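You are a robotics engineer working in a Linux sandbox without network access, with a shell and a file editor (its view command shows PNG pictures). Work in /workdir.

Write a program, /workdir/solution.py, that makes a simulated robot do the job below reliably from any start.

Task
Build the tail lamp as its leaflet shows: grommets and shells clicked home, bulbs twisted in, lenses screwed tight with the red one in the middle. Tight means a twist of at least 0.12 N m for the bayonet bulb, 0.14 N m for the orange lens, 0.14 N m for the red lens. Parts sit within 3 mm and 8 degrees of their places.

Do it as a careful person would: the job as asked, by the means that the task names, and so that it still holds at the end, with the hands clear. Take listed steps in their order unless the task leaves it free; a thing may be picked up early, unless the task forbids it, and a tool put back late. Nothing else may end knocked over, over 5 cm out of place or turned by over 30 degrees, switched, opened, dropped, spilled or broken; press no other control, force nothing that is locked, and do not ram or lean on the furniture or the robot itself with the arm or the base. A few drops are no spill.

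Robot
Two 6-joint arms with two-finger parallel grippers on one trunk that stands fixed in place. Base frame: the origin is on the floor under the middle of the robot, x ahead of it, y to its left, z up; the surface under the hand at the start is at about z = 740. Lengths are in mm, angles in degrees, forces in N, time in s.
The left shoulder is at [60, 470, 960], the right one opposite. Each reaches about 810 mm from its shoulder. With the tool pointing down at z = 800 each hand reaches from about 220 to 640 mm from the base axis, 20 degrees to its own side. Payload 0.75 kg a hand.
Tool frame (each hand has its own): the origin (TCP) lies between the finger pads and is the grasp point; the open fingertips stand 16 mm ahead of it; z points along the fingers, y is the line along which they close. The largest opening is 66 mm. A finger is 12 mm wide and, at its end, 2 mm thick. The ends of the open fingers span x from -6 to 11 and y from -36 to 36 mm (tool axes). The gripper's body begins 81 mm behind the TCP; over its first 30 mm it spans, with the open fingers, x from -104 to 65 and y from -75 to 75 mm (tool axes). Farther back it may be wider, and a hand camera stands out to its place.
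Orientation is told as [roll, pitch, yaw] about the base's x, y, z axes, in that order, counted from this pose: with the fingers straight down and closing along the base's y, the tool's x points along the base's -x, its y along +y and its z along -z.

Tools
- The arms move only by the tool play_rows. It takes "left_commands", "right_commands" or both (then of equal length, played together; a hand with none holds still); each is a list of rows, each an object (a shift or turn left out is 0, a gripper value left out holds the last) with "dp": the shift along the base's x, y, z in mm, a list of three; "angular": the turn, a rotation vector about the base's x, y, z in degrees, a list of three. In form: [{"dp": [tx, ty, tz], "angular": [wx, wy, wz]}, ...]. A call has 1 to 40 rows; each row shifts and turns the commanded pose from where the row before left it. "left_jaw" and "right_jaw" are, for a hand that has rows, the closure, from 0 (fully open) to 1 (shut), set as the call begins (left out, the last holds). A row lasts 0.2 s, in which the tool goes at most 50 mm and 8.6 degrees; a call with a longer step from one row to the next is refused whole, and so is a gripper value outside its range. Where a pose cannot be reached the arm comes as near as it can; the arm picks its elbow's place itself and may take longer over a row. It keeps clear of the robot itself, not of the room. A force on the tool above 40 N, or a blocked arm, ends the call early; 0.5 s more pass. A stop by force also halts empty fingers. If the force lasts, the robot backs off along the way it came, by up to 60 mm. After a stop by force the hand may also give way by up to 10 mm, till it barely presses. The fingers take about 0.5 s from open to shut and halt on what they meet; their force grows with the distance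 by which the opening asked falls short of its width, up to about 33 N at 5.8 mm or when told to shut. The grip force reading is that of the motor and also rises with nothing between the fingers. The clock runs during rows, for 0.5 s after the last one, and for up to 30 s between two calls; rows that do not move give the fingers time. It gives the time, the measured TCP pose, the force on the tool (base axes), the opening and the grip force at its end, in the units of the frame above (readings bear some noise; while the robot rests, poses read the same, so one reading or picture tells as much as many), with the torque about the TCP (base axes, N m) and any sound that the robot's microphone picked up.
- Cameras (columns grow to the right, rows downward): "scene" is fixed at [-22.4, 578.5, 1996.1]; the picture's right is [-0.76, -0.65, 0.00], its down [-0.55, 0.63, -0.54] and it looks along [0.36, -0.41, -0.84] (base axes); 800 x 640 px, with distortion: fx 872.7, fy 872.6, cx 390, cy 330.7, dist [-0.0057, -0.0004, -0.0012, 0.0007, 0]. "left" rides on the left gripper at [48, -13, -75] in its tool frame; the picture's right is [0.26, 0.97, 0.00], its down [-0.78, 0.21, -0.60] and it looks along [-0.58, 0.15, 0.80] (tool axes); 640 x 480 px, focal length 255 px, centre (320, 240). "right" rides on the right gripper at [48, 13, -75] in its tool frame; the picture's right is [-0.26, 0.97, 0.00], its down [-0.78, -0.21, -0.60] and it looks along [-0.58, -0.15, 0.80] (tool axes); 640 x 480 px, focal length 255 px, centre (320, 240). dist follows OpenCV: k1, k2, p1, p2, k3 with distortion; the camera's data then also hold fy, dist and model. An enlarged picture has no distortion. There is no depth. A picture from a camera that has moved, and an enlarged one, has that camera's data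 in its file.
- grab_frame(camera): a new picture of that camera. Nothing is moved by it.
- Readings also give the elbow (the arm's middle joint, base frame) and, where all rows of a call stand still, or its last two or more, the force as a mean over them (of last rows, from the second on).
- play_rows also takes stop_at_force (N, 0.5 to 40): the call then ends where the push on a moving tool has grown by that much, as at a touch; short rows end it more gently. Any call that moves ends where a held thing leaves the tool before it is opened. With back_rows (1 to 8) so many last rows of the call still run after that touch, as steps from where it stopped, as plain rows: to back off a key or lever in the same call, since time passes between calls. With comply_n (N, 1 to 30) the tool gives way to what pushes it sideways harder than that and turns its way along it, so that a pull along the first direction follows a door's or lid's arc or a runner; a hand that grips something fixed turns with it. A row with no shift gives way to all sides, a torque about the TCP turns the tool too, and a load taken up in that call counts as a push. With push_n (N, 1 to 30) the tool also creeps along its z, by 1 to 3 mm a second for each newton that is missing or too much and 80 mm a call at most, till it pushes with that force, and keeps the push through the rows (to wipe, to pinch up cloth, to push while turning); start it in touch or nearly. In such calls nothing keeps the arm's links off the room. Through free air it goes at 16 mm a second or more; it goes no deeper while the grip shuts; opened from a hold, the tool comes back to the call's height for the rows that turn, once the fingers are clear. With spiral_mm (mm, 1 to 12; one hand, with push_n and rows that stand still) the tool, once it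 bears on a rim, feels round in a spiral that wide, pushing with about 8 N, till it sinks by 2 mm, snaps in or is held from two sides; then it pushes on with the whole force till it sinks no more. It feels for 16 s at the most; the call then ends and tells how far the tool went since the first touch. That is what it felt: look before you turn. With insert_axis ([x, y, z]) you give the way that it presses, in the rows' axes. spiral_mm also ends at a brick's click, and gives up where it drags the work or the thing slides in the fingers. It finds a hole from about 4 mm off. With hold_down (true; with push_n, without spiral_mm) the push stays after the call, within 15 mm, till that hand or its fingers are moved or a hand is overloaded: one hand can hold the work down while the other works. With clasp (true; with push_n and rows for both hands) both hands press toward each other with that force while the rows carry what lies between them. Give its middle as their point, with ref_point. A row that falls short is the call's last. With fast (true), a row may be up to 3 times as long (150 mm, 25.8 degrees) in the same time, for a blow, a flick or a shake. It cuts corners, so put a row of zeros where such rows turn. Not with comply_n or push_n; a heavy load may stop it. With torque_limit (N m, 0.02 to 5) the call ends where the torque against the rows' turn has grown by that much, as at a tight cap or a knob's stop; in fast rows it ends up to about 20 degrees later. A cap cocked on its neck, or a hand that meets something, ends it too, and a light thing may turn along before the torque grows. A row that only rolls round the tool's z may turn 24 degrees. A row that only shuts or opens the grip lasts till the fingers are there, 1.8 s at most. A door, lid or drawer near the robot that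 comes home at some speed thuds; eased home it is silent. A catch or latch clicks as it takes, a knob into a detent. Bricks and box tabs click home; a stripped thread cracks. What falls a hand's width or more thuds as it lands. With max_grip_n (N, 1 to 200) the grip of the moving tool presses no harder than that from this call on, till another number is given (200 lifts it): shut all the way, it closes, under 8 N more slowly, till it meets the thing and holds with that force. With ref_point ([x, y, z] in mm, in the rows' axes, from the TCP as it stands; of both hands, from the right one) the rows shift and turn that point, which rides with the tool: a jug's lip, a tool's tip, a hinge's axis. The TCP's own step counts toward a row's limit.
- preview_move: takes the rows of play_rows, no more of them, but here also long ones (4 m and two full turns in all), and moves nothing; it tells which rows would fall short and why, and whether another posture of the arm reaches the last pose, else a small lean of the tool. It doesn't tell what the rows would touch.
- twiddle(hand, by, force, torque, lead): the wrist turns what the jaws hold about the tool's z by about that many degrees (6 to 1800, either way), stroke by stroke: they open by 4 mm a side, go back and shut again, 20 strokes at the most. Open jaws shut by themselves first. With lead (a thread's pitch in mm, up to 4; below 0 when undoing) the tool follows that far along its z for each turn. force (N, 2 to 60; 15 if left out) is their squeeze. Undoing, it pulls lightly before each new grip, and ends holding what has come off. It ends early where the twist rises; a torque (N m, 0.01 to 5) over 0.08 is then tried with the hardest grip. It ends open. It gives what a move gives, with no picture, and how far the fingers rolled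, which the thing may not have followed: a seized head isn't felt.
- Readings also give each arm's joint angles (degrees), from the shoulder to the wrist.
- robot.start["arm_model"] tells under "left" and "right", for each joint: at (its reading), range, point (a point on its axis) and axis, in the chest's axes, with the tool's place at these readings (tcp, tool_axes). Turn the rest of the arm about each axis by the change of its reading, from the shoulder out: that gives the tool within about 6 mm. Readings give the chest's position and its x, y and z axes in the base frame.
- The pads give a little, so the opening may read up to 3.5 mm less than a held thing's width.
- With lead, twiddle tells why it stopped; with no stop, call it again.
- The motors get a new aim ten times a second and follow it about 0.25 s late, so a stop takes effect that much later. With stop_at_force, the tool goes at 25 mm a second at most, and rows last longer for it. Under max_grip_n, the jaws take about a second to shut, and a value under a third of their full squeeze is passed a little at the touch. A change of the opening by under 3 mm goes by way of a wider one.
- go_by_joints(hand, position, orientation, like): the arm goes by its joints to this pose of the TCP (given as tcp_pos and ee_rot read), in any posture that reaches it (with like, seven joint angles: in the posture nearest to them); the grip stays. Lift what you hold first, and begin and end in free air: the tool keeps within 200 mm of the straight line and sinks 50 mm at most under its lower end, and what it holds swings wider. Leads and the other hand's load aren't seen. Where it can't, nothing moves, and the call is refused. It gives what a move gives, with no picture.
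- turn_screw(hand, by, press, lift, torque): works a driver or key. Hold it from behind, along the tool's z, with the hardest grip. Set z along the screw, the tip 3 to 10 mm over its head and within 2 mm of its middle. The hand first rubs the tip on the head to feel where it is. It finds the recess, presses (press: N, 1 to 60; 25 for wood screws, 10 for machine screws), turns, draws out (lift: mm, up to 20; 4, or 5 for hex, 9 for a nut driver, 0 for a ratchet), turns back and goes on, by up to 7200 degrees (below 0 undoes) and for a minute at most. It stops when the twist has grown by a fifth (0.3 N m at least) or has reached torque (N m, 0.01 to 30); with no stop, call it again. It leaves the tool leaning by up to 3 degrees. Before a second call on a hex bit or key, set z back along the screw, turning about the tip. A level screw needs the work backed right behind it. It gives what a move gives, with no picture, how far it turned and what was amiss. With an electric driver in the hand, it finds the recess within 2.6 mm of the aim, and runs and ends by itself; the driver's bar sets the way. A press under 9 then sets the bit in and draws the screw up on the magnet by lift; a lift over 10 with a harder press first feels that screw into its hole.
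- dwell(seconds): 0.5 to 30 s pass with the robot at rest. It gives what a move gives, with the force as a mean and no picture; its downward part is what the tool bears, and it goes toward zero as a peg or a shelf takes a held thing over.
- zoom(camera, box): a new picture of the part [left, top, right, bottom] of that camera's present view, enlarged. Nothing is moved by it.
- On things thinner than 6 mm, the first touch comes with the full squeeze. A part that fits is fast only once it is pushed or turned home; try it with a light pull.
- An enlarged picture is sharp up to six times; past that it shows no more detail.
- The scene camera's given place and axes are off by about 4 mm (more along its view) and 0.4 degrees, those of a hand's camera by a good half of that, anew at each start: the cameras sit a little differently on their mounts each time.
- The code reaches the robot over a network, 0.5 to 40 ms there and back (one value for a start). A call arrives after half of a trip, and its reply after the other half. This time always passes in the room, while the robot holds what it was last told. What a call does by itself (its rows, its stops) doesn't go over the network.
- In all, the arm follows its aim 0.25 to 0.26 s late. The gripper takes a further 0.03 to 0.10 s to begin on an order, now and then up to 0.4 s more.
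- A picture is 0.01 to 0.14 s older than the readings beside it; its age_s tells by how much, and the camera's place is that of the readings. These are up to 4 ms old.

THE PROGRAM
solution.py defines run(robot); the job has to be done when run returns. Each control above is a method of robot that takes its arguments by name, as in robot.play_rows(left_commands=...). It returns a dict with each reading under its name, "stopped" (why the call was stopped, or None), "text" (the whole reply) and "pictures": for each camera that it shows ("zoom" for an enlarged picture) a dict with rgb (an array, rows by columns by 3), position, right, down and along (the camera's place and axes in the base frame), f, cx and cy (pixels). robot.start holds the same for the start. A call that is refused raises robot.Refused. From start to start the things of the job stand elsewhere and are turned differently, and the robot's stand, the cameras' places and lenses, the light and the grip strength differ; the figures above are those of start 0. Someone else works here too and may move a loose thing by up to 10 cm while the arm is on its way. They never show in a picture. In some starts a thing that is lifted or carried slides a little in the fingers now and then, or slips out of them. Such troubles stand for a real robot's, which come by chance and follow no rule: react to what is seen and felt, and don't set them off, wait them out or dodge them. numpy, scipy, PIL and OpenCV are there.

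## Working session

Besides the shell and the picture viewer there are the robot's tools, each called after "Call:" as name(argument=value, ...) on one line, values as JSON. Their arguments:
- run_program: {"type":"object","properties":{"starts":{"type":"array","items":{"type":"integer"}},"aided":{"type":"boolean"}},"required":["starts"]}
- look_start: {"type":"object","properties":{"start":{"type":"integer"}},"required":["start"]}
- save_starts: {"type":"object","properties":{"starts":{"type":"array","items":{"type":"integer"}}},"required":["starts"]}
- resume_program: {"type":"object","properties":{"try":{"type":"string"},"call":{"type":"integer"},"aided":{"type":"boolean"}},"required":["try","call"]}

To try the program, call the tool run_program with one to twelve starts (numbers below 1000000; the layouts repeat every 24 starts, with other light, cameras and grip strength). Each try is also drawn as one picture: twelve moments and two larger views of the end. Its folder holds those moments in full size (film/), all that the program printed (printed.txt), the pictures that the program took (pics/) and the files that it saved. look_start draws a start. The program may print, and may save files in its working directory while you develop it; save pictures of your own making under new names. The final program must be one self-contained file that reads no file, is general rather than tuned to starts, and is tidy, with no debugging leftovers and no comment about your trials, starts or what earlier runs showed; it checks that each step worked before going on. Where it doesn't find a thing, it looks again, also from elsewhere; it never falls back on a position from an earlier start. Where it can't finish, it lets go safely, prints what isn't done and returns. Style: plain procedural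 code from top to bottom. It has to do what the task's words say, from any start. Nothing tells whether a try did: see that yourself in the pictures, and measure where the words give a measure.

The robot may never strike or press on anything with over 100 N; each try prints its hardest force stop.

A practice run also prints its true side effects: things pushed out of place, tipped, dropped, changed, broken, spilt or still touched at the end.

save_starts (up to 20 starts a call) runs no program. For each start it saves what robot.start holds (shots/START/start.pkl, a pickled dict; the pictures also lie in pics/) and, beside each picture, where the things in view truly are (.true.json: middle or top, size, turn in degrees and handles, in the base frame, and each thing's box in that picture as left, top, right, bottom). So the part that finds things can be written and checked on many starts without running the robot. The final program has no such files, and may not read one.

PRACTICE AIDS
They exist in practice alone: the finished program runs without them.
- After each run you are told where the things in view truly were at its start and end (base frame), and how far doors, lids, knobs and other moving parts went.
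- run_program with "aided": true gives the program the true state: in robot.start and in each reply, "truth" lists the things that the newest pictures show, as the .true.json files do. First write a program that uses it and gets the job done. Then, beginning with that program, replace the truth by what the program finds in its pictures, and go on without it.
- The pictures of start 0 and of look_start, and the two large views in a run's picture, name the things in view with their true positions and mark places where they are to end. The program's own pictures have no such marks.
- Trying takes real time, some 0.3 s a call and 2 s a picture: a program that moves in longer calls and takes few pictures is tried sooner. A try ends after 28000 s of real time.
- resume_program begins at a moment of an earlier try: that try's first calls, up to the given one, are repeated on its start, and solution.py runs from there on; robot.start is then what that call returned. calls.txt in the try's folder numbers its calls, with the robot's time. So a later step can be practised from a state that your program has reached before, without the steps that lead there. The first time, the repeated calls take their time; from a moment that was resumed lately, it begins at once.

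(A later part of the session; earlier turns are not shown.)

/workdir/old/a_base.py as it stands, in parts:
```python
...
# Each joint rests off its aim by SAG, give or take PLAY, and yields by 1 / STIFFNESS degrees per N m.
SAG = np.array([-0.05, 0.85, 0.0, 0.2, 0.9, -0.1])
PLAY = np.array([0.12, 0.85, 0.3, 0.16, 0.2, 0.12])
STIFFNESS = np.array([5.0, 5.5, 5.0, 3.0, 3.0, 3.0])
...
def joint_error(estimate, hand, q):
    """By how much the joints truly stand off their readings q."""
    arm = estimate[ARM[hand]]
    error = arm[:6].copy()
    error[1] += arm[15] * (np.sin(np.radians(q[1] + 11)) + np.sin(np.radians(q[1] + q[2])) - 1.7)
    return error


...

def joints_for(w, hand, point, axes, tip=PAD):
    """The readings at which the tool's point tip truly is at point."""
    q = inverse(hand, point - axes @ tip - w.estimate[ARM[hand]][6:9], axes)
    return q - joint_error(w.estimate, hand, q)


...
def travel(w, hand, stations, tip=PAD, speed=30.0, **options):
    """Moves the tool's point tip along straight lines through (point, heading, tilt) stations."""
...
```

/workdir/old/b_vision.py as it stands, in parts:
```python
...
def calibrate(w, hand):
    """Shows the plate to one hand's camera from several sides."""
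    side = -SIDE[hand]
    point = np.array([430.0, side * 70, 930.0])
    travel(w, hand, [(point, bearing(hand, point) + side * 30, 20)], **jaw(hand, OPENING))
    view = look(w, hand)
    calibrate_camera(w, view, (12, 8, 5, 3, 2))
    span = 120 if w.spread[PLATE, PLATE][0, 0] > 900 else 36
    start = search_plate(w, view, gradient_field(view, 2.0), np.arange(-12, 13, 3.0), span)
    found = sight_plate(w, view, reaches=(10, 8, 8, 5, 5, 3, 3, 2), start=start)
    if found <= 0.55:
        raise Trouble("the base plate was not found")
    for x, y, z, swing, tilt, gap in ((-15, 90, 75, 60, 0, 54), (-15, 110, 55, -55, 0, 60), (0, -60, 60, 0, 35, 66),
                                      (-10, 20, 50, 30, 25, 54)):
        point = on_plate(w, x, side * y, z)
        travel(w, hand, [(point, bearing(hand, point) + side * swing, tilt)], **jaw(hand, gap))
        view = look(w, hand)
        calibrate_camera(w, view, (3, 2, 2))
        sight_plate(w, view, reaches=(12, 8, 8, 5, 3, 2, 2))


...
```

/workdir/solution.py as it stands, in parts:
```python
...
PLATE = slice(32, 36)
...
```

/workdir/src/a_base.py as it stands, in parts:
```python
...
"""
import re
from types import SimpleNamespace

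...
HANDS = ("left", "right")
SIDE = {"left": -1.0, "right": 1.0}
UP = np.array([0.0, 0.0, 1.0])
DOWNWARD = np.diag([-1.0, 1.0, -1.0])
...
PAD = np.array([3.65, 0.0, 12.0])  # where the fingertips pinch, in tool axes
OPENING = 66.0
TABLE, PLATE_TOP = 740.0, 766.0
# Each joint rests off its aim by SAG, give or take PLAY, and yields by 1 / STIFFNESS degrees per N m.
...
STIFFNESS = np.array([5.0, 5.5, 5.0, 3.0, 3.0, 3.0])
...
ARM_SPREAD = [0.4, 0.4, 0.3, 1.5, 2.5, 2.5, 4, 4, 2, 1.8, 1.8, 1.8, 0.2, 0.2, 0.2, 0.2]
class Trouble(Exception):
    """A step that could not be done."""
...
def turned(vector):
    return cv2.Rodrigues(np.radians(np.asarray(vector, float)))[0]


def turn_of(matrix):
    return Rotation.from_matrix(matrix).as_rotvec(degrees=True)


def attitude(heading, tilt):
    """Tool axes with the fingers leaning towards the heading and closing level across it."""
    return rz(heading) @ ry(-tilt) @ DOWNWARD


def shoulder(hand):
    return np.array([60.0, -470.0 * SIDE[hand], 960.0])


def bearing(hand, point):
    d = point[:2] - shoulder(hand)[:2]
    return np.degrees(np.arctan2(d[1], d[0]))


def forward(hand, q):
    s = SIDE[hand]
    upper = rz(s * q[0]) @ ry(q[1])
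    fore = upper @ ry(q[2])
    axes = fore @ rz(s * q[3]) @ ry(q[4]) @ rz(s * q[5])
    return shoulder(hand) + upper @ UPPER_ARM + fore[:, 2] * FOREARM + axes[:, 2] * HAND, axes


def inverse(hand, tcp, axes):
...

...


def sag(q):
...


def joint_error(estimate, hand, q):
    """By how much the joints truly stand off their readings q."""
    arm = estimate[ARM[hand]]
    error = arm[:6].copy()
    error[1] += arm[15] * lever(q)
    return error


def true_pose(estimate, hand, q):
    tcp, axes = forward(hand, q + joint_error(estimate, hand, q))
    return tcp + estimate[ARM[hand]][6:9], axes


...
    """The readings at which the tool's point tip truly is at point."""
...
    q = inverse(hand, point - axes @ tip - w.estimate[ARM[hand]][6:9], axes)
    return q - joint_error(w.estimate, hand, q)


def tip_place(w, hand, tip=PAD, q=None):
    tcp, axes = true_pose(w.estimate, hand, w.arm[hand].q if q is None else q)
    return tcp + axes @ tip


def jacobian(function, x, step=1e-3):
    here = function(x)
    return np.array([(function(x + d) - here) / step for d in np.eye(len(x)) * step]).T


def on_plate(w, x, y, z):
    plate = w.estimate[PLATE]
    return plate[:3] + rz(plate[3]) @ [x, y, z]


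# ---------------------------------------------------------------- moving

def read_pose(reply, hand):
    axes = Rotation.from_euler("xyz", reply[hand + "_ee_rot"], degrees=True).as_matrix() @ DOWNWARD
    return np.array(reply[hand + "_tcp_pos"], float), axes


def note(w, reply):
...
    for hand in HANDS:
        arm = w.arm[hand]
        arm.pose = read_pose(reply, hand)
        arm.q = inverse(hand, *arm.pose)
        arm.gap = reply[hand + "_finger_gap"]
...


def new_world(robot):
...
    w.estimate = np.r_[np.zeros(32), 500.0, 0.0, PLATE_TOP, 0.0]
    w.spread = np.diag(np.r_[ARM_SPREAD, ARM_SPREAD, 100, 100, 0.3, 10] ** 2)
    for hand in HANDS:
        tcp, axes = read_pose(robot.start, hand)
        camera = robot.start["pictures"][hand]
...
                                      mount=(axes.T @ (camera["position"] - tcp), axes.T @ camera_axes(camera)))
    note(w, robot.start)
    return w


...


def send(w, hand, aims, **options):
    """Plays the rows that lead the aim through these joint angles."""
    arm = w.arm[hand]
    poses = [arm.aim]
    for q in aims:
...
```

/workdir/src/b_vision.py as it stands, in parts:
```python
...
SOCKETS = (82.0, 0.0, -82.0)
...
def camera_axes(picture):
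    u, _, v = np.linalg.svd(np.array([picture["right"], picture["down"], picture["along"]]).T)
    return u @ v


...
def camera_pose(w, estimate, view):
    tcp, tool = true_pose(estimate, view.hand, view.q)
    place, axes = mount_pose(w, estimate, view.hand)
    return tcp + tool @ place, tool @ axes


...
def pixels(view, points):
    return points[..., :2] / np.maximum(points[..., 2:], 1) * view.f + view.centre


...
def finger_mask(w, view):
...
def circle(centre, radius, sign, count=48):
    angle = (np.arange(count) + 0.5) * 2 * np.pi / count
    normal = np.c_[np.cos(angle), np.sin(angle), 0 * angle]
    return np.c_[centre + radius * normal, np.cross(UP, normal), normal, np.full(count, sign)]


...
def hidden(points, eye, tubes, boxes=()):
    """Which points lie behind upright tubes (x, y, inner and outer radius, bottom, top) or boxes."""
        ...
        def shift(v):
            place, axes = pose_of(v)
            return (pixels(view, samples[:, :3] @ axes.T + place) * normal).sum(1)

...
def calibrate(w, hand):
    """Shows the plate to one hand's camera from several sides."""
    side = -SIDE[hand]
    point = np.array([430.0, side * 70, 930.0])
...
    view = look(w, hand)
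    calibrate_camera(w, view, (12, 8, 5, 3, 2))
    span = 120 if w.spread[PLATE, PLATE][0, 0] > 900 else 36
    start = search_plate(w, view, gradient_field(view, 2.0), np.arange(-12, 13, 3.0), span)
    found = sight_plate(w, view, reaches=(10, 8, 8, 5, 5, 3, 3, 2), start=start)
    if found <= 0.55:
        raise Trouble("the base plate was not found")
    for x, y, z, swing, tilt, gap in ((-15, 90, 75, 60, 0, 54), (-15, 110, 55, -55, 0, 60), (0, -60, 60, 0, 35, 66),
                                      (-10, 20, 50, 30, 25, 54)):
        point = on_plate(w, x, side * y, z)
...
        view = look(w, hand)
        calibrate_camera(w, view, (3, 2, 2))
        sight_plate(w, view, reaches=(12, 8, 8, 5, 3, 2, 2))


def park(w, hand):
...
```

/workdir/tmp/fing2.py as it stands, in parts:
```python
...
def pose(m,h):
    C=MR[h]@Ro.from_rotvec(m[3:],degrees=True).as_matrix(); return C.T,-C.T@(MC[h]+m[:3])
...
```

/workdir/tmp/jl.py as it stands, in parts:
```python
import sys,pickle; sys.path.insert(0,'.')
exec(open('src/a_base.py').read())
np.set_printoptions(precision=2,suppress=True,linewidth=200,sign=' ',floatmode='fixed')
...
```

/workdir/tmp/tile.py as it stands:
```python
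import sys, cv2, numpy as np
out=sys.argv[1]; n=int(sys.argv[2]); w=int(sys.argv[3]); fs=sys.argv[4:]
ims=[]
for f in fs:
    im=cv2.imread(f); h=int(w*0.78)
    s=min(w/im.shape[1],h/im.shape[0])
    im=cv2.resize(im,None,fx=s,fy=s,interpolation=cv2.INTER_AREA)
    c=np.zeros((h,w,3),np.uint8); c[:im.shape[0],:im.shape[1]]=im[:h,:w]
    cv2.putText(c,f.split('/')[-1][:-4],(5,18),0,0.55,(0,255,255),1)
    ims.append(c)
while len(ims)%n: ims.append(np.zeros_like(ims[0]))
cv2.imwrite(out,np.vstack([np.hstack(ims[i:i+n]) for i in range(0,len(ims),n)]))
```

```bash
cd /workdir; mkdir -p old; cp src/*.py old/; python3 - <<'E'
s=open('src/a_base.py').read()
s=s.replace('''SAG = np.array([-0.05, 0.85, 0.0, 0.2, 0.9, -0.1])
PLAY = np.array([0.12, 0.85, 0.3, 0.16, 0.2, 0.12])''','''SAG = np.array([-0.07, 1.13, 0.39, 0.14, 0.05, -0.24])
PLAY = np.array([0.13, 0.84, 0.35, 0.15, 0.17, 0.14])''')
s=s.replace('''def joint_error(estimate, hand, q):''','''def lever(q):
    """How much more than usual the arm's weight bears on the shoulder."""
    return np.sin(np.radians(q[1] + 11)) + np.sin(np.radians(q[1] + q[2])) - 1.7


def sag(q):
    return SAG + [0, 0.75 * lever(q), 0, 0, 0, 0]


def joint_error(estimate, hand, q):''')
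s=s.replace('''arm[15] * (np.sin(np.radians(q[1] + 11)) + np.sin(np.radians(q[1] + q[2])) - 1.7)''','arm[15] * lever(q)')
s=s.replace('''def joints_for(w, hand, point, axes, tip=PAD):
    """The readings at which the tool's point tip truly is at point."""
''','''def joints_for(w, hand, point, heading, tilt, tip=PAD):
    """The readings at which the tool's point tip truly is at point."""
    axes = attitude(heading, tilt)
''')
s=s[:s.index('# ---------------------------------------------------------------- moving')]
s+='''# ---------------------------------------------------------------- moving

def read_pose(reply, hand):
    axes = Rotation.from_euler("xyz", reply[hand + "_ee_rot"], degrees=True).as_matrix() @ DOWNWARD
    return np.array(reply[hand + "_tcp_pos"], float), axes


def note(w, reply):
    """Takes over the readings and the sounds of a reply."""
    for hand in HANDS:
        arm = w.arm[hand]
        arm.pose = read_pose(reply, hand)
        arm.q = inverse(hand, *arm.pose)
        arm.gap = reply[hand + "_finger_gap"]
        arm.load = reply[hand + "_contact_force"][2]
        arm.twist = reply[hand + "_moment"][2]
    w.sounds += re.findall("snap|pop|crack", str(reply.get("heard")))


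def new_world(robot):
    w = SimpleNamespace(robot=robot, arm={}, sounds=[], loose=[], built=[])
    w.estimate = np.r_[np.zeros(32), 500.0, 0.0, PLATE_TOP, 0.0]
    w.spread = np.diag(np.r_[ARM_SPREAD, ARM_SPREAD, 100, 100, 0.3, 10] ** 2)
    for hand in HANDS:
        tcp, axes = read_pose(robot.start, hand)
        camera = robot.start["pictures"][hand]
        w.arm[hand] = SimpleNamespace(aim=(tcp + 6.5 * UP, DOWNWARD), ahead=np.zeros(6), heading=0.0, tilt=0.0, held=None,
                                      mount=(axes.T @ (camera["position"] - tcp), axes.T @ camera_axes(camera)))
    note(w, robot.start)
    return w


def aim_of(w, hand):
    return inverse(hand, *w.arm[hand].aim)


def send(w, hand, aims, **options):
    """Plays the rows that lead the aim through these joint angles."""
    arm = w.arm[hand]
    poses = [arm.aim]
    for q in aims:
        (place, axes), (goal, goal_axes) = poses[-1], forward(hand, q)
        turn = turn_of(goal_axes @ axes.T)
        count = 1 + int(max(np.linalg.norm(goal - place) / 48, np.linalg.norm(turn) / 8.3))
        poses += [(place + (goal - place) * k / count, turned(turn * k / count) @ axes) for k in range(1, count + 1)]
    for first in range(0, len(poses) - 1, 40):
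        leg = poses[first:first + 41]
        rows = [{"dp": (b[0] - a[0]).tolist(), "angular": turn_of(b[1] @ a[1].T).tolist()} for a, b in zip(leg, leg[1:])]
        reply = w.robot.play_rows(**{hand + "_commands": rows}, **options)
        note(w, reply)
        arm.aim = arm.pose if reply["stopped"] else leg[-1]
        if reply["stopped"]:
            raise Trouble(reply["stopped"])


def follow(w, hand, path, speed, **options):
    """Leads the joints gently along a fine path, each aimed ahead by its play; speed is in mm a row."""
    arm = w.arm[hand]
    poses = [forward(hand, q) for q in path]
    cost = [max(np.linalg.norm(b[0] - a[0]) / speed, np.linalg.norm(turn_of(b[1] @ a[1].T)) / 5.5, abs(step).max() / 9)
            for a, b, step in zip(poses, poses[1:], np.diff(path, axis=0))]
    clock = np.r_[0, np.cumsum(np.array(cost) + 1e-6)]
    count = int(clock[-1]) + 5
    pace = np.minimum(np.minimum(np.arange(1, count + 1) / 3, np.arange(count, 0, -1) ** 1.5 / 8), 1)
    rows = np.array([np.interp(np.r_[0, np.cumsum(pace)] / pace.sum() * clock[-1], clock, q) for q in path.T]).T
    aims = []
    for q, step in zip(rows[1:], np.diff(rows, axis=0)):
        arm.ahead = np.where(abs(step) > 0.01, np.sign(step), arm.ahead)
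        aims.append(q - sag(q) + arm.ahead * PLAY)
    send(w, hand, aims, **options)


def straight(w, hand, start, goal, tip):
    """The joint path that takes tip along a straight line between two (point, heading, tilt) poses."""
    poses = np.linspace(np.r_[tuple(start)], np.r_[tuple(goal)], 16)
    return np.array([joints_for(w, hand, pose[:3], *pose[3:], tip) for pose in poses])


def straight_from_here(w, hand, goal, tip):
    arm = w.arm[hand]
    path = straight(w, hand, (tip_place(w, hand, tip), arm.heading, arm.tilt), goal, tip)
    return path + np.outer(np.linspace(1, 0, len(path)), arm.q - path[0])


def within_reach(q):
    return q[1] < 67 and 34 < q[2] < 160 and 22 < q[4] < 118 and abs(q[3]) < 125 and abs(q[5]) < 165


def reaching(w, hand, point, heading, tilt, tip):
    """The pose, with as much more tilt as the arm needs to get there."""
    while tilt < 65 and joints_for(w, hand, point, heading, tilt, tip)[2] < 32:
        tilt += 1
    return point, heading, tilt


def glide(w, hand, point, tip=PAD, speed=8, **options):
    """Moves the tool's point tip slowly straight to point."""
    arm = w.arm[hand]
    goal = reaching(w, hand, point, arm.heading, arm.tilt, tip)
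    follow(w, hand, straight_from_here(w, hand, goal, tip), speed, **options)
    arm.tilt = goal[2]


def carry(w, hand, point, heading, tilt, tip=PAD, level=865, **options):
    """Moves tip up to the level, across by the joints, and down to point."""
    arm, here = w.arm[hand], tip_place(w, hand, tip)
    lifted = reaching(w, hand, np.r_[here[:2], max(here[2], level)], arm.heading, arm.tilt, tip)
    above = reaching(w, hand, np.r_[point[:2], max(point[2], level)], heading, tilt, tip)
    up, down = straight_from_here(w, hand, lifted, tip), straight(w, hand, above, (point, heading, tilt), tip)
    across = np.linspace(up[-1], down[0], 32)
    for q in across[1:-1]:
        place = tip_place(w, hand, tip, q)
        q[1] -= np.degrees(max(level - place[2], 0) / np.linalg.norm((place - shoulder(hand))[:2]))
    follow(w, hand, np.vstack([up, across, down]), 28, **options)
    arm.heading, arm.tilt = heading, tilt


def nudge(w, hand, shift, tip=PAD):
    """Shifts tip a little with the shoulder and the wrist, which answer best to small steps."""
    arm = w.arm[hand]
    slope = jacobian(lambda q: tip_place(w, hand, tip, q), arm.q)
    free = [1, 3, 4] if shift[2] else [3, 4]
    step = np.zeros(6)
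    step[free] = np.linalg.solve(slope[:len(free), free], shift[:len(free)])
    ahead = np.where(abs(step) > 0.05, np.sign(step), arm.ahead)
    aim = aim_of(w, hand) + (ahead - arm.ahead) * PLAY * [0, 1, 0, 0.6, 0.6, 0]
    arm.ahead = ahead
    count = 1 + int(np.linalg.norm(shift) / 2)
    send(w, hand, aim + np.outer(np.arange(1, count + 1) / count, step))


def approach(w, hand, point, tip=PAD, within=0.6):
    """Lowers tip onto point in short steps, mending its side error on the way; fails if it bears on something."""
    arm = w.arm[hand]
    if tip_place(w, hand, tip)[2] > point[2] + 13:
        glide(w, hand, point + 8 * UP, tip)
    for step in range(14):
        error = point - tip_place(w, hand, tip)
        aside = np.linalg.norm(error[:2])
        if arm.load > 6 or aside > 15:
            return False
        if aside < within * (1 + step / 12) and error[2] > -1.2:
            break
        down = max(0.6 * error[2], -3.5) if error[2] < -1.2 and aside < 2 - error[2] / 2 else 0
        nudge(w, hand, np.r_[0.8 * error[:2] * (aside > within / 2), down], tip)
    return True


def push(w, hand, force, tip=PAD):
    """Bears down on what tip touches by so many newtons more, without a side load."""
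    slope = jacobian(lambda q: tip_place(w, hand, tip, q), w.arm[hand].q)
    step = -force * np.degrees(slope[2]) / 1000 / STIFFNESS
    send(w, hand, aim_of(w, hand) + np.outer([1 / 3, 2 / 3, 1], step))


def jaw(hand, gap):
    return {hand + "_jaw": float(np.clip(1 - gap / OPENING, 0, 1))}


def slacken(w, hand, rows=1, **options):
    """Aims the shoulder at where it stands, so that it neither presses nor creeps."""
    arm, aim = w.arm[hand], aim_of(w, hand)
    aim[1], arm.ahead[1] = (arm.q - sag(arm.q))[1], 0
    send(w, hand, [aim] * rows, **options)


'''
s=s.replace('from types import','import re\nfrom types import')
open('src/a_base.py','w').write(s)
v=open('src/b_vision.py').read()
v=v.replace('''    travel(w, hand, [(point, bearing(hand, point) + side * 30, 20)], **jaw(hand, OPENING))''','''    carry(w, hand, point, bearing(hand, point) + side * 30, 20, **jaw(hand, OPENING))''')
v=v.replace('''        travel(w, hand, [(point, bearing(hand, point) + side * swing, tilt)], **jaw(hand, gap))''','''        carry(w, hand, point, bearing(hand, point) + side * swing, tilt, level=835, **jaw(hand, gap))''')
v=v[:v.index('def park(')]+'''def park(w, hand):
    point = np.array([300.0, -SIDE[hand] * 420, 930.0])
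    carry(w, hand, point, bearing(hand, point), 0, level=880)
'''
open('src/b_vision.py','w').write(v)
E
cat > src/c_parts.py <<'E'


# ---------------------------------------------------------------- the parts
# Heights count from a part's underside, and those on the plate from the plate's top.
#   width: the opening read when it is held; grip: where it is pinched; stands: where its underside may lie loose
#   entry: where it first meets what guides it; free: where it may be let go; seat: where it ends
#   bodies: convex outlines as (radius, height) corners; rings: edges on top; tubes: what hides other edges

GROMMET = SimpleNamespace(
    name="grommet", radius=11, height=16, width=20.6, grip=11.5, stands=(750, TABLE), entry=0, free=-2.5, seat=-4,
    bodies=[[(11, 4.3), (11, 14), (8.8, 16)]], rings=[(3, 16, 1)], tubes=[])
SPRING = SimpleNamespace(
    name="spring", radius=8.7, height=14, width=15.7, grip=9.5, stands=(748, TABLE), entry=12, free=7.5, seat=3.8,
    bodies=[[(8.55, 0.8), (8.55, 13.2)]], rings=[(7, 13.25, 0)], tubes=[])
DISC = SimpleNamespace(
    name="rivet disc", radius=13, height=6, width=24.4, grip=2.5, stands=(756, 748, TABLE), entry=26, free=21, seat=17.8,
    bodies=[[(12.4, 0), (12.9, 0.6), (12.9, 5.2), (12.1, 6)]], rings=[(2.5, 6, 0)], tubes=[])
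SHELL = SimpleNamespace(
    name="shell", radius=15.5, height=39, width=30, grip=21, stands=(748, TABLE), entry=24, free=2, seat=0,
    bodies=[[(15.55, 0), (15.55, 25.8), (14.3, 26.9)], [(10.05, 27), (10.05, 38), (9.5, 38.8)]],
    rings=[(15.55, 25.8, 0), (8.65, 38.8, 0)], tubes=[(-1, 9.6, 27, 38), (-1, 15.1, 0, 25.5)])
REFLECTOR = SimpleNamespace(
    name="reflector", radius=21.5, height=14, width=41.3, grip=10, stands=(TABLE,), entry=39, free=32, seat=27,
    bodies=[[(21.55, 0), (21.55, 13.75)]], rings=[(21.55, 13.75, -1), (20.3, 13.75, 1), (10.65, 1.5, 0)],
    tubes=[(20.5, 21.3, 0, 13.5)])
BULB = SimpleNamespace(
    name="bulb", radius=9.5, height=37, width=17.2, grip=26, stands=(744, TABLE), entry=39, free=30, seat=25,
    bodies=[[(7.5, 0), (7.5, 17.1)], [(7.5, 17.1), (9.5, 22.8), (9.45, 28.8), (6.4, 34.4), (2, 36.9)]], rings=[],
    tubes=[(-1, 7.2, 0, 16.8)])
ORANGE_LENS = SimpleNamespace(
    name="orange lens", radius=28.5, height=68, width=55.6, grip=44, stands=(TABLE,), entry=8.5, free=5.5, seat=4,
    bodies=[[(27.8, 0), (27.8, 52.7), (24.9, 60.8), (17.9, 67.1)]], rings=[], tubes=[])
RED_LENS = SimpleNamespace(**{**vars(ORANGE_LENS), "name": "red lens"})
KINDS = {"left": (SPRING, DISC, SHELL), "right": (GROMMET, BULB, REFLECTOR, ORANGE_LENS, RED_LENS)}


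def thing(kind, place):
    return SimpleNamespace(kind=kind, place=np.array(place, float))


def outline(profile, eye, count=56):
    """Samples along the silhouette of a convex turned body with these (radius, height) corners."""
    angle = np.arange(48) * np.pi / 24
    points = np.vstack([np.c_[r * np.cos(angle), r * np.sin(angle), z + 0 * angle] for r, z in profile])
    along = points.mean(0) - eye
    axes = np.linalg.svd(along[None])[2]
    flat = (points - eye) @ axes[1:].T / ((points - eye) @ along)[:, None] * (along @ along)
    order = cv2.convexHull(flat.astype(np.float32), returnPoints=False)[:, 0]
    order = np.r_[order, order[0]]
    length = np.r_[0, np.cumsum(np.linalg.norm(np.diff(flat[order], axis=0), axis=1) + 1e-9)]
    at = (np.arange(count) + 0.5) / count * length[-1]
    place = np.array([np.interp(at, length, column) for column in points[order].T]).T
    direction = np.diff(points[order], axis=0)[np.searchsorted(length, at) - 1]
    direction /= np.linalg.norm(direction, axis=1)[:, None] + 1e-9
    normal = np.cross(direction, place - eye)
    normal *= (np.sign((normal * (place - points.mean(0))).sum(1)) / (np.linalg.norm(normal, axis=1) + 1e-9))[:, None]
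    return np.c_[place, direction, normal, np.zeros(count)]


def part_model(kind, eye, sunk=0):
    """The edges of an upright part, in a frame at the middle of its underside, less those in a hole so deep."""
    samples = [outline(body, eye) for body in kind.bodies]
    samples += [circle([0, 0, z], r, sign, int(16 + 1.5 * r)) for r, z, sign in kind.rings]
    samples = np.vstack(samples)
    return samples[~hidden(samples[:, :3], eye, [(0, 0, *tube) for tube in kind.tubes]) & (samples[:, 2] > sunk - 0.01)]
E
cat > src/d_plan.py <<'E'


# ---------------------------------------------------------------- planning

def hand_shape(gap):
    """Points on the fingers and the gripper's body, in tool axes from the pinch."""
    share = np.linspace(0, 1, 10)[:, None, None]
    finger = np.vstack([(share * np.array(hull)[first] + (1 - share) * np.array(hull)[second]).reshape(-1, 3)
                        for hull in FINGER_HULLS for first, second in [np.triu_indices(len(hull), 1)]])
    finger = np.unique(finger.round(), axis=0) + [0, gap / 2, 0]
    body = np.mgrid[-104:66:13, -75:76:15, -81:-112:-30].reshape(3, -1).T
    camera = np.mgrid[36:61:12, -26:27:13, -70:-69].reshape(3, -1).T
    return np.vstack([finger, finger * [1, -1, 1], body, camera]) - PAD


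def clearance(shape, point, axes, things):
    """The least room between the hand, pinching at point, and these things and the plate."""
    points = point + shape @ axes.T
    least = points[shape[:, 2] < -60, 2].min() - PLATE_TOP - 5
    for other in things:
        if np.linalg.norm(other.place[:2] - point[:2]) < 190:
            aside = np.linalg.norm(points[:, :2] - other.place[:2], axis=1) - other.kind.radius
            least = min(least, np.maximum(aside, points[:, 2] - other.place[2] - other.kind.height).min())
    return least


def open_gap(kind):
    return min(2 * kind.radius + 12, OPENING)


def others(w, point):
    """The things on the table and the plate, but for those right at point."""
    return [other for other in w.loose + w.built if np.linalg.norm(other.place[:2] - point[:2]) > 8]


def best_heading(w, hand, kind, point, tilt):
    """The merit and the heading of the best way to pinch at point with this tilt."""
    shape, near = hand_shape(open_gap(kind)), others(w, point)
    best = -np.inf, 0.0
    for swing in range(-90, 91, 10):
        heading = bearing(hand, point) + swing
        low, high = (joints_for(w, hand, point + rise * UP, heading, tilt - 2) for rise in (0, 45))
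        if within_reach(low) and within_reach(high):
            room = clearance(shape, point, attitude(heading, tilt), near)
            best = max(best, (min(room, 4 + room / 3, 12) - abs(swing) / 40 + min(low[4], 32) / 8 - 4, heading))
    return best


def plan_pick(w, hand, kind, goal):
    """Chooses the loose part, the heading and the tilt with which it can best be taken and set down at goal."""
    best, choice = -6, None
    for tilt in range(2, 57, 3):
        if 12 - tilt / 5 < best:
            break
        at_goal = best_heading(w, hand, kind, goal + kind.grip * UP, tilt)[0]
        for part in w.loose:
            if part.kind is kind and at_goal - tilt / 5 > best:
                merit, heading = best_heading(w, hand, kind, part.place + kind.grip * UP, tilt)
                if min(merit, at_goal) - tilt / 5 > best:
                    best, choice = min(merit, at_goal) - tilt / 5, (part, heading, tilt)
    return choice
E
cat > tmp/plan.py <<'E'
import sys,pickle,json,glob,time
for f in ('a_base','b_vision','c_parts','d_plan'): exec(open(f'/workdir/src/{f}.py').read())
NM={'coil':SPRING,'brown':DISC,'holder':SHELL,'chrome':REFLECTOR,'bayonet':BULB,'orange':ORANGE_LENS,'red':RED_LENS}
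def layout(s):
    T=[]
    for f in glob.glob(f'/workdir/shots/{s}/pics/*.true.json'):
        for t in json.load(open(f))['things']:
            k=NM.get(t['name'].split()[0])
            if k and not any(np.linalg.norm(u.place[:2]-t['centre'][:2])<3 for u in T): T.append(thing(k,np.r_[t['centre'][:2],k.stands[0]]))
    B=sorted([t.place for t in T if t.kind is BULB],key=lambda p:-p[1])
    if len(B)>=2:
        d=(B[1]-B[0]); d*=45/np.linalg.norm(d); T=[t for t in T if t.kind is not BULB]+[thing(BULB if i<3 else GROMMET,np.r_[(B[0]+i*d)[:2],744 if i<3 else 750]) for i in range(5)]
    return T
if __name__=='__main__':
  for s in range(24):
    w=SimpleNamespace(estimate=np.r_[np.zeros(32),495,25,766,0],loose=layout(s),built=[]); out=[]; t0=time.time()
    for hand,kinds,ys in (('right',[GROMMET],[-136]),('left',[SPRING]*3,SOCKETS[::-1]),('left',[DISC]*3,SOCKETS[::-1]),('left',[SHELL]*3,SOCKETS[::-1]),('right',[REFLECTOR]*3,SOCKETS),('right',[BULB]*3,SOCKETS),('right',[ORANGE_LENS,RED_LENS,ORANGE_LENS],SOCKETS)):
        for k,y in zip(kinds,ys):
            g=on_plate(w,0,y,k.seat); c=plan_pick(w,hand,k,g)
            if c:
                p,hd,t=c; gp=p.place+k.grip*UP; h2=best_heading(w,hand,k,g+k.grip*UP,t)[1]; sh=hand_shape(open_gap(k))
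                out.append('%d/%d,%d'%(t,min(99,clearance(sh,gp,attitude(hd,t),others(w,gp))),min(99,clearance(sh,g+k.grip*UP,attitude(h2,t),others(w,g))))); w.loose=[u for u in w.loose if u is not p]
            else: out.append('--' if any(u.kind is k for u in w.loose) else '?')
            w.built.append(thing(k,g))
        out.append('|')
    print(s,' '.join(out),'%.0fs'%(time.time()-t0))
E
python3 tmp/plan.py
```

```text
0 2/23,32 | 29/28,28 14/25,44 2/31,36 | 29/26,27 14/20,34 2/26,33 | 29/27,23 14/26,28 2/58,25 | -- 23/26,25 8/36,23 | 44/15,22 26/27,27 8/55,34 | 44/32,12 29/45,25 ? | 2s
1 2/25,23 | 29/24,28 14/24,44 2/23,36 | 29/21,27 14/20,34 2/24,33 | 29/38,23 14/28,28 2/58,25 | -- 23/26,25 8/30,23 | 44/18,22 26/25,27 8/23,34 | -- 26/31,24 47/27,38 | 2s
2 2/24,35 | 29/25,28 14/25,44 2/23,36 | 29/24,27 14/20,34 2/26,33 | 29/39,23 14/24,28 2/58,25 | -- 23/26,25 8/36,23 | 44/18,22 26/25,27 8/25,34 | 44/32,12 32/41,25 ? | 2s
3 2/25,41 | 29/28,28 14/25,44 2/28,36 | 29/23,27 14/20,34 2/25,33 | 29/24,23 14/25,28 2/58,25 | -- 23/26,25 8/24,23 | 44/18,22 26/23,27 8/25,34 | 44/32,12 26/46,24 ? | 2s
4 2/25,38 | 29/28,28 14/25,44 2/26,36 | 29/23,27 14/19,34 2/24,33 | 29/25,23 14/23,28 2/51,25 | -- 23/26,25 8/26,23 | 44/18,22 26/19,27 8/40,34 | 44/32,12 35/25,20 ? | 1s
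5 2/23,40 | 29/23,28 14/24,44 2/25,36 | 29/23,27 14/19,34 2/24,33 | 29/40,23 14/26,28 2/58,25 | -- 23/26,25 8/36,23 | 44/18,22 26/26,27 8/36,34 | 44/32,12 35/47,20 ? | 1s
6 2/23,15 | 29/27,28 14/23,44 2/30,36 | 29/26,27 14/18,34 2/23,33 | 29/25,23 14/26,28 2/58,25 | -- 23/26,25 8/36,23 | 44/18,22 26/31,27 8/20,34 | 44/27,12 26/34,24 ? | 1s
7 2/24,51 | 29/28,28 14/25,44 2/27,36 | 29/26,27 14/20,34 2/24,33 | 29/26,23 14/28,28 2/58,25 | -- 23/23,25 8/36,23 | 44/18,22 26/25,27 8/26,34 | 44/32,12 26/37,24 ? | 1s
8 2/24,32 | 29/25,28 14/24,44 2/25,36 | 29/24,27 14/18,34 2/26,33 | 29/38,23 14/28,28 2/50,25 | -- 23/20,25 8/36,23 | 44/18,22 26/25,27 8/25,34 | 44/32,12 35/25,20 ? | 2s
9 2/25,29 | 29/25,28 14/26,44 2/23,36 | 29/24,27 14/20,34 2/23,33 | 29/33,23 14/27,28 2/58,25 | -- 23/26,25 8/28,23 | 44/16,22 26/30,27 8/37,34 | 44/32,12 38/13,17 ? | 2s
10 2/23,23 | 29/24,28 14/25,44 2/25,36 | 29/25,27 14/20,34 2/26,33 | 29/40,23 14/23,28 2/58,25 | -- 23/26,25 8/36,23 | 44/18,22 26/24,27 8/24,34 | 44/31,12 26/39,24 ? | 2s
11 2/24,39 | 29/25,28 14/24,44 2/24,36 | 29/24,27 14/20,34 2/26,33 | 29/38,23 14/24,28 2/58,25 | -- 23/26,25 8/34,23 | 44/18,22 26/27,27 8/56,34 | 44/32,12 26/39,24 ? | 1s
12 2/23,40 | 29/24,28 14/24,44 2/24,36 | 29/25,27 14/18,34 2/24,33 | 29/39,23 14/25,28 2/43,25 | -- 23/26,25 8/36,23 | 44/18,22 26/24,27 8/24,34 | -- 26/24,24 35/47,34 | 2s
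13 2/24,51 | 29/25,28 14/26,44 2/25,36 | 29/23,27 14/19,34 2/24,33 | 29/40,23 14/25,28 2/58,25 | -- 23/26,25 8/28,23 | 44/11,22 26/24,27 8/54,34 | 44/32,12 26/30,24 ? | 1s
14 2/23,39 | 29/24,28 14/25,44 2/25,36 | 29/23,27 14/20,34 2/25,33 | 29/25,23 14/26,28 17/49,33 | -- 23/26,25 8/24,23 | 44/15,22 26/27,27 8/42,34 | 44/32,12 35/32,20 ? | 1s
15 2/25,59 | 29/25,28 14/26,44 2/25,36 | 29/23,27 14/19,34 2/23,33 | 29/40,23 14/25,28 2/58,25 | -- 23/22,25 8/35,23 | 44/18,22 26/25,27 8/25,34 | 44/32,12 -- ? | 1s
16 2/23,48 | 29/25,28 14/24,44 2/25,36 | 29/24,27 14/18,34 2/24,33 | 29/25,23 14/26,28 2/58,25 | -- 23/26,25 8/36,23 | 44/18,22 26/27,27 8/56,34 | 44/32,12 26/27,24 ? | 1s
17 2/24,35 | 29/25,28 14/31,44 2/25,36 | 29/24,27 14/18,34 2/26,33 | 29/40,23 14/24,28 2/58,25 | -- 23/23,25 8/25,23 | 44/15,22 26/29,27 8/48,34 | 44/32,12 26/38,24 ? | 1s
18 2/26,24 | 29/25,28 14/24,44 2/24,36 | 29/21,27 14/20,34 2/26,33 | 29/39,23 14/28,28 2/58,25 | -- 23/26,25 8/29,23 | 44/18,22 26/23,27 8/25,34 | -- 26/27,24 -- | 1s
19 2/22,26 | 29/28,28 14/23,44 2/31,36 | 29/24,27 14/20,34 2/24,33 | 29/25,23 14/28,28 2/58,25 | -- 23/26,25 8/36,23 | 44/18,22 26/30,27 8/40,34 | -- 26/37,24 50/22,38 | 1s
20 2/22,22 | 29/28,28 14/25,44 2/31,36 | 29/24,27 14/20,34 2/25,33 | 29/26,23 14/23,28 2/58,25 | -- 23/26,25 8/21,23 | 44/18,22 26/31,27 8/56,34 | 44/27,12 26/29,24 ? | 1s
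21 2/23,57 | 29/26,28 14/24,44 2/25,36 | 29/25,27 14/20,34 2/25,33 | 29/33,23 14/27,28 2/58,25 | -- 23/26,25 8/36,23 | 44/18,22 26/24,27 8/23,34 | 44/32,12 32/21,25 ? | 2s
22 2/25,46 | 29/28,28 14/24,44 2/28,36 | 29/24,27 14/19,34 2/26,33 | 29/24,23 14/27,28 2/58,25 | -- 23/26,25 8/25,23 | 44/18,22 26/25,27 8/23,34 | 44/32,12 26/46,24 ? | 1s
23 2/25,29 | 29/28,28 14/25,44 2/30,36 | 29/26,27 14/20,34 2/25,33 | 29/28,23 14/27,28 2/58,25 | -- 23/26,25 8/36,23 | 44/18,22 26/25,27 8/25,34 | -- 26/43,24 47/27,38 | 1s
```

```bash
cd /workdir; python3 - <<'E'
s=open('src/d_plan.py').read()
s=s.replace('''    least = points[shape[:, 2] < -60, 2].min() - PLATE_TOP - 5
    for other in things:
''','''    over_plate = (abs(points[:, :2] - w.estimate[PLATE][:2]) < [60, 170]).all(1)
    least = (points[:, 2] - np.where(over_plate, PLATE_TOP + 8, TABLE + 15))[shape[:, 2] < -60].min()
    for other in others(w, point):
''').replace('def clearance(shape, point, axes, things):','def clearance(w, shape, point, axes):').replace("and these things and the plate","and what stands round it")
s=s.replace("shape, near = hand_shape(open_gap(kind)), others(w, point)","shape = hand_shape(open_gap(kind))").replace("clearance(shape, point, attitude(heading, tilt), near)","clearance(w, shape, point, attitude(heading, tilt))")
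s=s.replace("best, choice = -6, None","best, choice = -np.inf, None").replace("if min(merit, at_goal) - tilt / 5 > best:","if min(merit, at_goal) > max(best + tilt / 5, -1):")
open('src/d_plan.py','w').write(s)
s=open('tmp/plan.py').read().replace("clearance(sh,gp,attitude(hd,t),others(w,gp))","clearance(w,sh,gp,attitude(hd,t))").replace("clearance(sh,g+k.grip*UP,attitude(h2,t),others(w,g))","clearance(w,sh,g+k.grip*UP,attitude(h2,t))")
open('tmp/plan.py','w').write(s)
E
python3 tmp/plan.py | cut -d'|' -f1,5,7; cat > tmp/t1.py <<'E'
__name__='x'; exec(open('tmp/plan.py').read()); np.set_printoptions(precision=1,suppress=True)
st,L=pickle.load(open('runs/019_start21/log.pkl','rb')); rows=open('runs/019_start21/notes.txt').read().split('\n')[3:6]
w=SimpleNamespace(estimate=np.array([float(x) for r in rows for x in r.strip('[] ').split()]),loose=layout(21),built=[])
for i in range(106,117):
    r=L[i][2]
    if 'left_tcp_pos' not in r: continue
    q=inverse('left',*read_pose(r,'left')); p,A=true_pose(w.estimate,'left',q); p=p+A@PAD
    print(i+1,p,r['left_contact_force'],clearance(w,hand_shape(r['left_finger_gap']),p,A),[t['centre'] for t in r.get('truth',[]) if t['name'][0]=='h'])
for s in (1,12,15,18,19,23): print(s,[(t.kind.name,t.place[:2]) for t in layout(s) if 'lens' in t.kind.name])
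E
python3 tmp/t1.py
```

```text
0 2/23,32 | 44/14,17 23/42,25 8/26,23 | 44/48,12 29/48,25 ? 
1 2/25,23 | 44/14,17 23/26,25 8/24,23 | -- 26/62,24 47/43,38 
2 2/24,35 | 44/14,17 23/30,25 8/47,23 | 44/44,12 32/52,25 ? 
3 2/25,41 | 44/14,17 23/22,25 11/22,24 | 44/48,12 26/50,24 ? 
4 2/25,38 | 44/14,17 23/29,25 8/26,23 | 44/48,12 35/25,20 ? 
5 2/23,40 | 44/14,17 23/23,25 8/29,23 | 44/48,12 35/63,20 ? 
6 2/23,15 | 44/14,17 23/42,25 8/20,23 | 44/27,12 26/48,24 ? 
7 2/24,51 | 44/14,17 23/41,25 8/52,23 | 44/48,12 26/37,24 ? 
8 2/24,32 | 44/14,17 23/20,25 8/26,23 | 44/48,12 35/25,20 ? 
9 2/25,29 | 44/14,17 23/26,25 8/24,23 | 44/48,12 38/13,17 ? 
10 2/23,23 | 44/14,17 23/42,25 8/17,23 | 44/31,12 26/42,24 ? 
11 2/24,39 | 44/14,17 23/34,25 8/38,23 | 44/48,12 26/39,24 ? 
12 2/23,40 | 44/14,17 23/42,25 17/15,24 | 44/1,12 26/66,24 ? 
13 2/24,51 | 44/14,17 23/34,25 8/47,23 | 44/48,12 26/30,24 ? 
14 2/23,39 | 44/14,17 23/32,25 8/25,23 | 44/48,12 35/32,20 ? 
15 2/25,59 | 44/14,17 23/22,25 ? | 44/48,12 -- ? 
16 2/23,48 | 44/14,17 23/42,25 -- | 44/48,12 26/27,24 ? 
17 2/24,35 | 44/14,17 23/25,25 8/32,23 | 44/48,12 26/38,24 ? 
18 2/26,24 | 44/14,17 23/30,25 8/29,23 | -- 26/50,24 -- 
19 2/22,26 | 44/14,17 23/27,25 8/23,23 | -- 26/64,24 50/38,38 
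20 2/22,22 | 44/14,17 23/42,25 8/21,23 | 44/39,12 26/57,24 ? 
21 2/23,57 | 44/14,17 23/27,25 17/7,24 | 44/48,12 32/21,25 ? 
22 2/25,46 | 44/14,17 23/32,25 8/38,23 | 44/38,12 26/46,24 ? 
23 2/25,29 | 44/14,17 23/34,25 8/42,23 | 47/0,9 26/52,24 ? 
107 [519.8 290.7 768.5] [-2.2, 0.4, 8.2] 7.589123088743882 [[502.0, 335.0, 767.0], [519.0, 293.0, 767.0], [521.0, 233.0, 767.0]]
108 [520.  290.5 768.3] [-2.6, -0.5, 8.0] 7.350114509607028 [[502.0, 335.0, 767.0], [519.0, 293.0, 767.0], [521.0, 233.0, 767.0]]
109 [519.6 290.7 767.7] [0.3, -0.6, 9.8] 7.337093650700414 [[502.0, 335.0, 767.0], [519.0, 293.0, 767.0], [521.0, 233.0, 767.0]]
110 [519.5 290.6 767.5] [0.1, -1.2, 9.7] 7.2778392781334205 [[502.0, 335.0, 767.0], [519.0, 293.0, 767.0], [521.0, 233.0, 767.0]]
111 [519.6 290.6 767.5] [-0.7, -2.3, 10.0] 7.2328502644965695 [[502.0, 335.0, 767.0], [519.0, 293.0, 767.0], [521.0, 233.0, 767.0]]
112 [519.5 290.8 767.2] [-0.8, -2.6, 12.4] 7.305164508864564 [[502.0, 335.0, 767.0], [519.0, 293.0, 767.0], [521.0, 233.0, 767.0]]
113 [519.4 290.9 767. ] [-0.5, -2.4, 11.0] 7.172297230768795 [[502.0, 335.0, 767.0], [519.0, 293.0, 767.0], [521.0, 233.0, 767.0]]
114 [519.2 291.6 767. ] [-0.2, -2.9, 11.1] 7.626869085959356 [[502.0, 336.0, 767.0], [519.0, 293.0, 767.0], [521.0, 233.0, 767.0]]
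115 [519.2 291.6 766.9] [0.1, -1.9, 13.1] 7.5137943830100085 [[502.0, 336.0, 767.0], [519.0, 293.0, 767.0], [521.0, 233.0, 767.0]]
116 [518.3 300.6 764.3] [1.3, -0.5, -2.5] 10.538560181656862 [[502.0, 344.0, 767.0], [520.0, 300.0, 772.0], [521.0, 234.0, 767.0]]
1 [('orange lens', array([ 732., -186.])), ('red lens', array([ 618., -197.]))]
12 [('orange lens', array([ 713., -211.])), ('red lens', array([ 610., -218.]))]
15 [('orange lens', array([ 636., -258.])), ('red lens', array([ 715., -120.]))]
18 [('orange lens', array([ 757., -206.])), ('red lens', array([ 656., -179.]))]
19 [('orange lens', array([ 727., -152.])), ('red lens', array([ 615., -215.]))]
23 [('orange lens', array([ 731., -185.])), ('red lens', array([ 624., -168.]))]
```

```bash
cd /workdir; cat > tmp/t1.py <<'E'
__name__='x'; exec(open('tmp/plan.py').read()); np.set_printoptions(precision=1,suppress=True)
st,L=pickle.load(open('runs/019_start21/log.pkl','rb')); rows=open('runs/019_start21/notes.txt').read().split('\n')[3:6]
w=SimpleNamespace(estimate=np.array([float(x) for r in rows for x in r.strip('[] ').split()]),loose=layout(21),built=[]); last=None
for i in range(0,108):
    r=L[i][2]
    if 'left_tcp_pos' not in r: continue
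    q=inverse('left',*read_pose(r,'left')); p,A=true_pose(w.estimate,'left',q); p=p+A@PAD
    T=[(t['centre'],t['tilt']) for t in r.get('truth',[]) if t['name'][0]=='h']
    if T!=last: print(i+1,p,r['left_contact_force'],round(clearance(w,hand_shape(r['left_finger_gap']),p,A),1),r['left_finger_gap'],T)
    last=T
print([(t.kind.name,t.place[:2]) for t in layout(16) if t.place[1]<0])
E
python3 tmp/t1.py; P=runs/019_start21/pics; python3 tmp/tile.py tmp/a.png 3 500 $(ls $P/*zoom.png | sed -n 13,15p)
```

```text
1 [330.  396.8 936. ] [0.6, -0.6, 1.6] 169.1 66.1 [([517.0, 353.0, 767.0], 0), ([518.0, 293.0, 767.0], 0), ([520.0, 233.0, 767.0], 0)]
72 [460.5 289.7 762.3] [0.9, 0.0, -2.3] 18.8 24.3 [([517.0, 352.0, 767.0], 0), ([519.0, 292.0, 767.0], 0), ([521.0, 232.0, 767.0], 0)]
100 [516.  289.5 804.6] [0.3, -0.3, 1.4] 16.3 45.5 [([500.0, 327.0, 767.0], 0), ([519.0, 292.0, 767.0], 0), ([521.0, 232.0, 767.0], 0)]
103 [517.6 287.  779. ] [-2.4, -0.6, 4.7] 5.7 45.0 [([500.0, 327.0, 767.0], 0), ([519.0, 293.0, 767.0], 0), ([521.0, 233.0, 767.0], 0)]
104 [519.  292.2 773.5] [-1.1, 1.1, 1.0] 9.0 45.0 [([501.0, 334.0, 767.0], 0), ([519.0, 293.0, 767.0], 0), ([521.0, 233.0, 767.0], 0)]
105 [519.5 291.1 770.7] [-2.1, -0.2, 2.3] 8.2 45.0 [([502.0, 335.0, 767.0], 0), ([519.0, 293.0, 767.0], 0), ([521.0, 233.0, 767.0], 0)]
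[('reflector', array([614., -66.])), ('reflector', array([ 513., -250.])), ('reflector', array([ 501., -399.])), ('orange lens', array([ 629., -263.])), ('red lens', array([ 622., -146.])), ('bulb', array([ 411., -207.])), ('bulb', array([ 391.7, -247.6])), ('bulb', array([ 372.4, -288.3])), ('grommet', array([ 353.1, -328.9])), ('grommet', array([ 333.8, -369.6]))]
```

View /workdir/tmp/a.png

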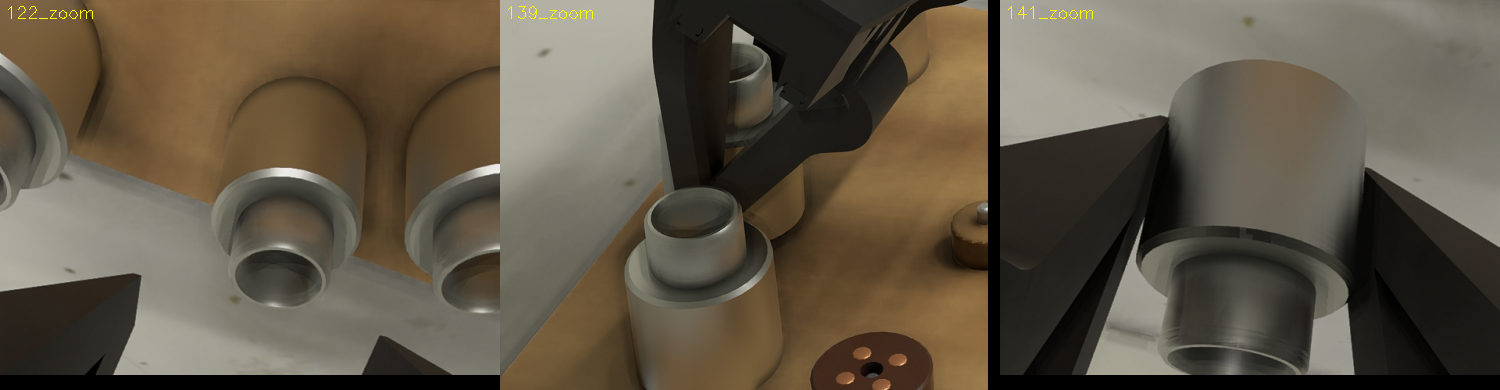

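```bash
cd /workdir; python3 - <<'E'
s=open('src/a_base.py').read()
s=s.replace('''heading=0.0, tilt=0.0, held=None,
''','''heading=0.0, tilt=0.0,
                                      held=None, f=camera["f"], centre=np.array([camera["cx"], camera["cy"]]),
''')
open('src/a_base.py','w').write(s)
s=open('src/d_plan.py').read().replace("range(2, 57, 3)","range(2, 66, 3)")
open('src/d_plan.py','w').write(s)
E
cat > tmp/cover.py <<'E'
__name__='x'; exec(open('tmp/plan.py').read()); np.set_printoptions(precision=0,suppress=True)
st=pickle.load(open('shots/0/start.pkl','rb')); w=new_world(SimpleNamespace(start=st))
VP=eval(sys.argv[1]); X,Y=np.mgrid[200:850:2,-560:560:2]; G=np.dstack([X,Y,750+0*X]).reshape(-1,3).astype(float); best=np.zeros(len(G)); cnt=np.zeros(len(G))
for hand,x,y,z,hd,t in VP:
    q=joints_for(w,hand,np.array([x,y,z]),hd,t); print(hand,q,within_reach(q))
    v=SimpleNamespace(hand=hand,q=q,gap=66,rgb=np.zeros((480,640,3)),f=255,centre=np.array([320,240])); m=finger_mask(w,v); c=camera_pose(w,w.estimate,v)
    ok=np.ones(len(G),bool)
    for d in ([20,0,0],[-20,0,0],[0,20,0],[0,-20,0],[0,0,30]):
        P=(G+d-c[0])@c[1]; u=pixels(v,P); i=np.clip(u,0,[639,479]).astype(int); ok&=(u>0).all(1)&(u<[639,479]).all(1)&~m[i[:,1],i[:,0]]
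    r=G-c[0]; ang=np.degrees(np.arccos(-r[:,2]/np.linalg.norm(r,axis=1))); ok&=ang<50; cnt+=ok
im=(np.minimum(cnt,3)*80).astype(np.uint8).reshape(X.shape); im=np.dstack([im]*3)
for s in range(24):
    for t in layout(s): cv2.circle(im,(int(t.place[1]+560)//2,int(t.place[0]-200)//2),2,(0,0,255),-1)
cv2.imwrite('tmp/a.png',cv2.resize(im[::-1,::-1],None,fx=2,fy=2))
E
python3 tmp/cover.py "[('left',340,320,950,0,0),('left',450,300,950,0,0),('left',570,300,950,0,15),('right',300,-210,950,0,0),('right',410,-230,950,0,0),('right',520,-230,950,0,5),('right',630,-230,950,0,30)]"
```

```text
left [ 28.  -4. 114.  -0.  70.  28.] True
left [23. 15. 88. -0. 76. 23.] True
left [20. 28. 70. -6. 68. 22.] True
right [ 47.   2. 106.   0.  71.  47.] True
right [34. 15. 89.  0. 76. 34.] True
right [28. 31. 63. -2. 81. 29.] True
right [ 27.  37.  59. -16.  58.  32.] True
```

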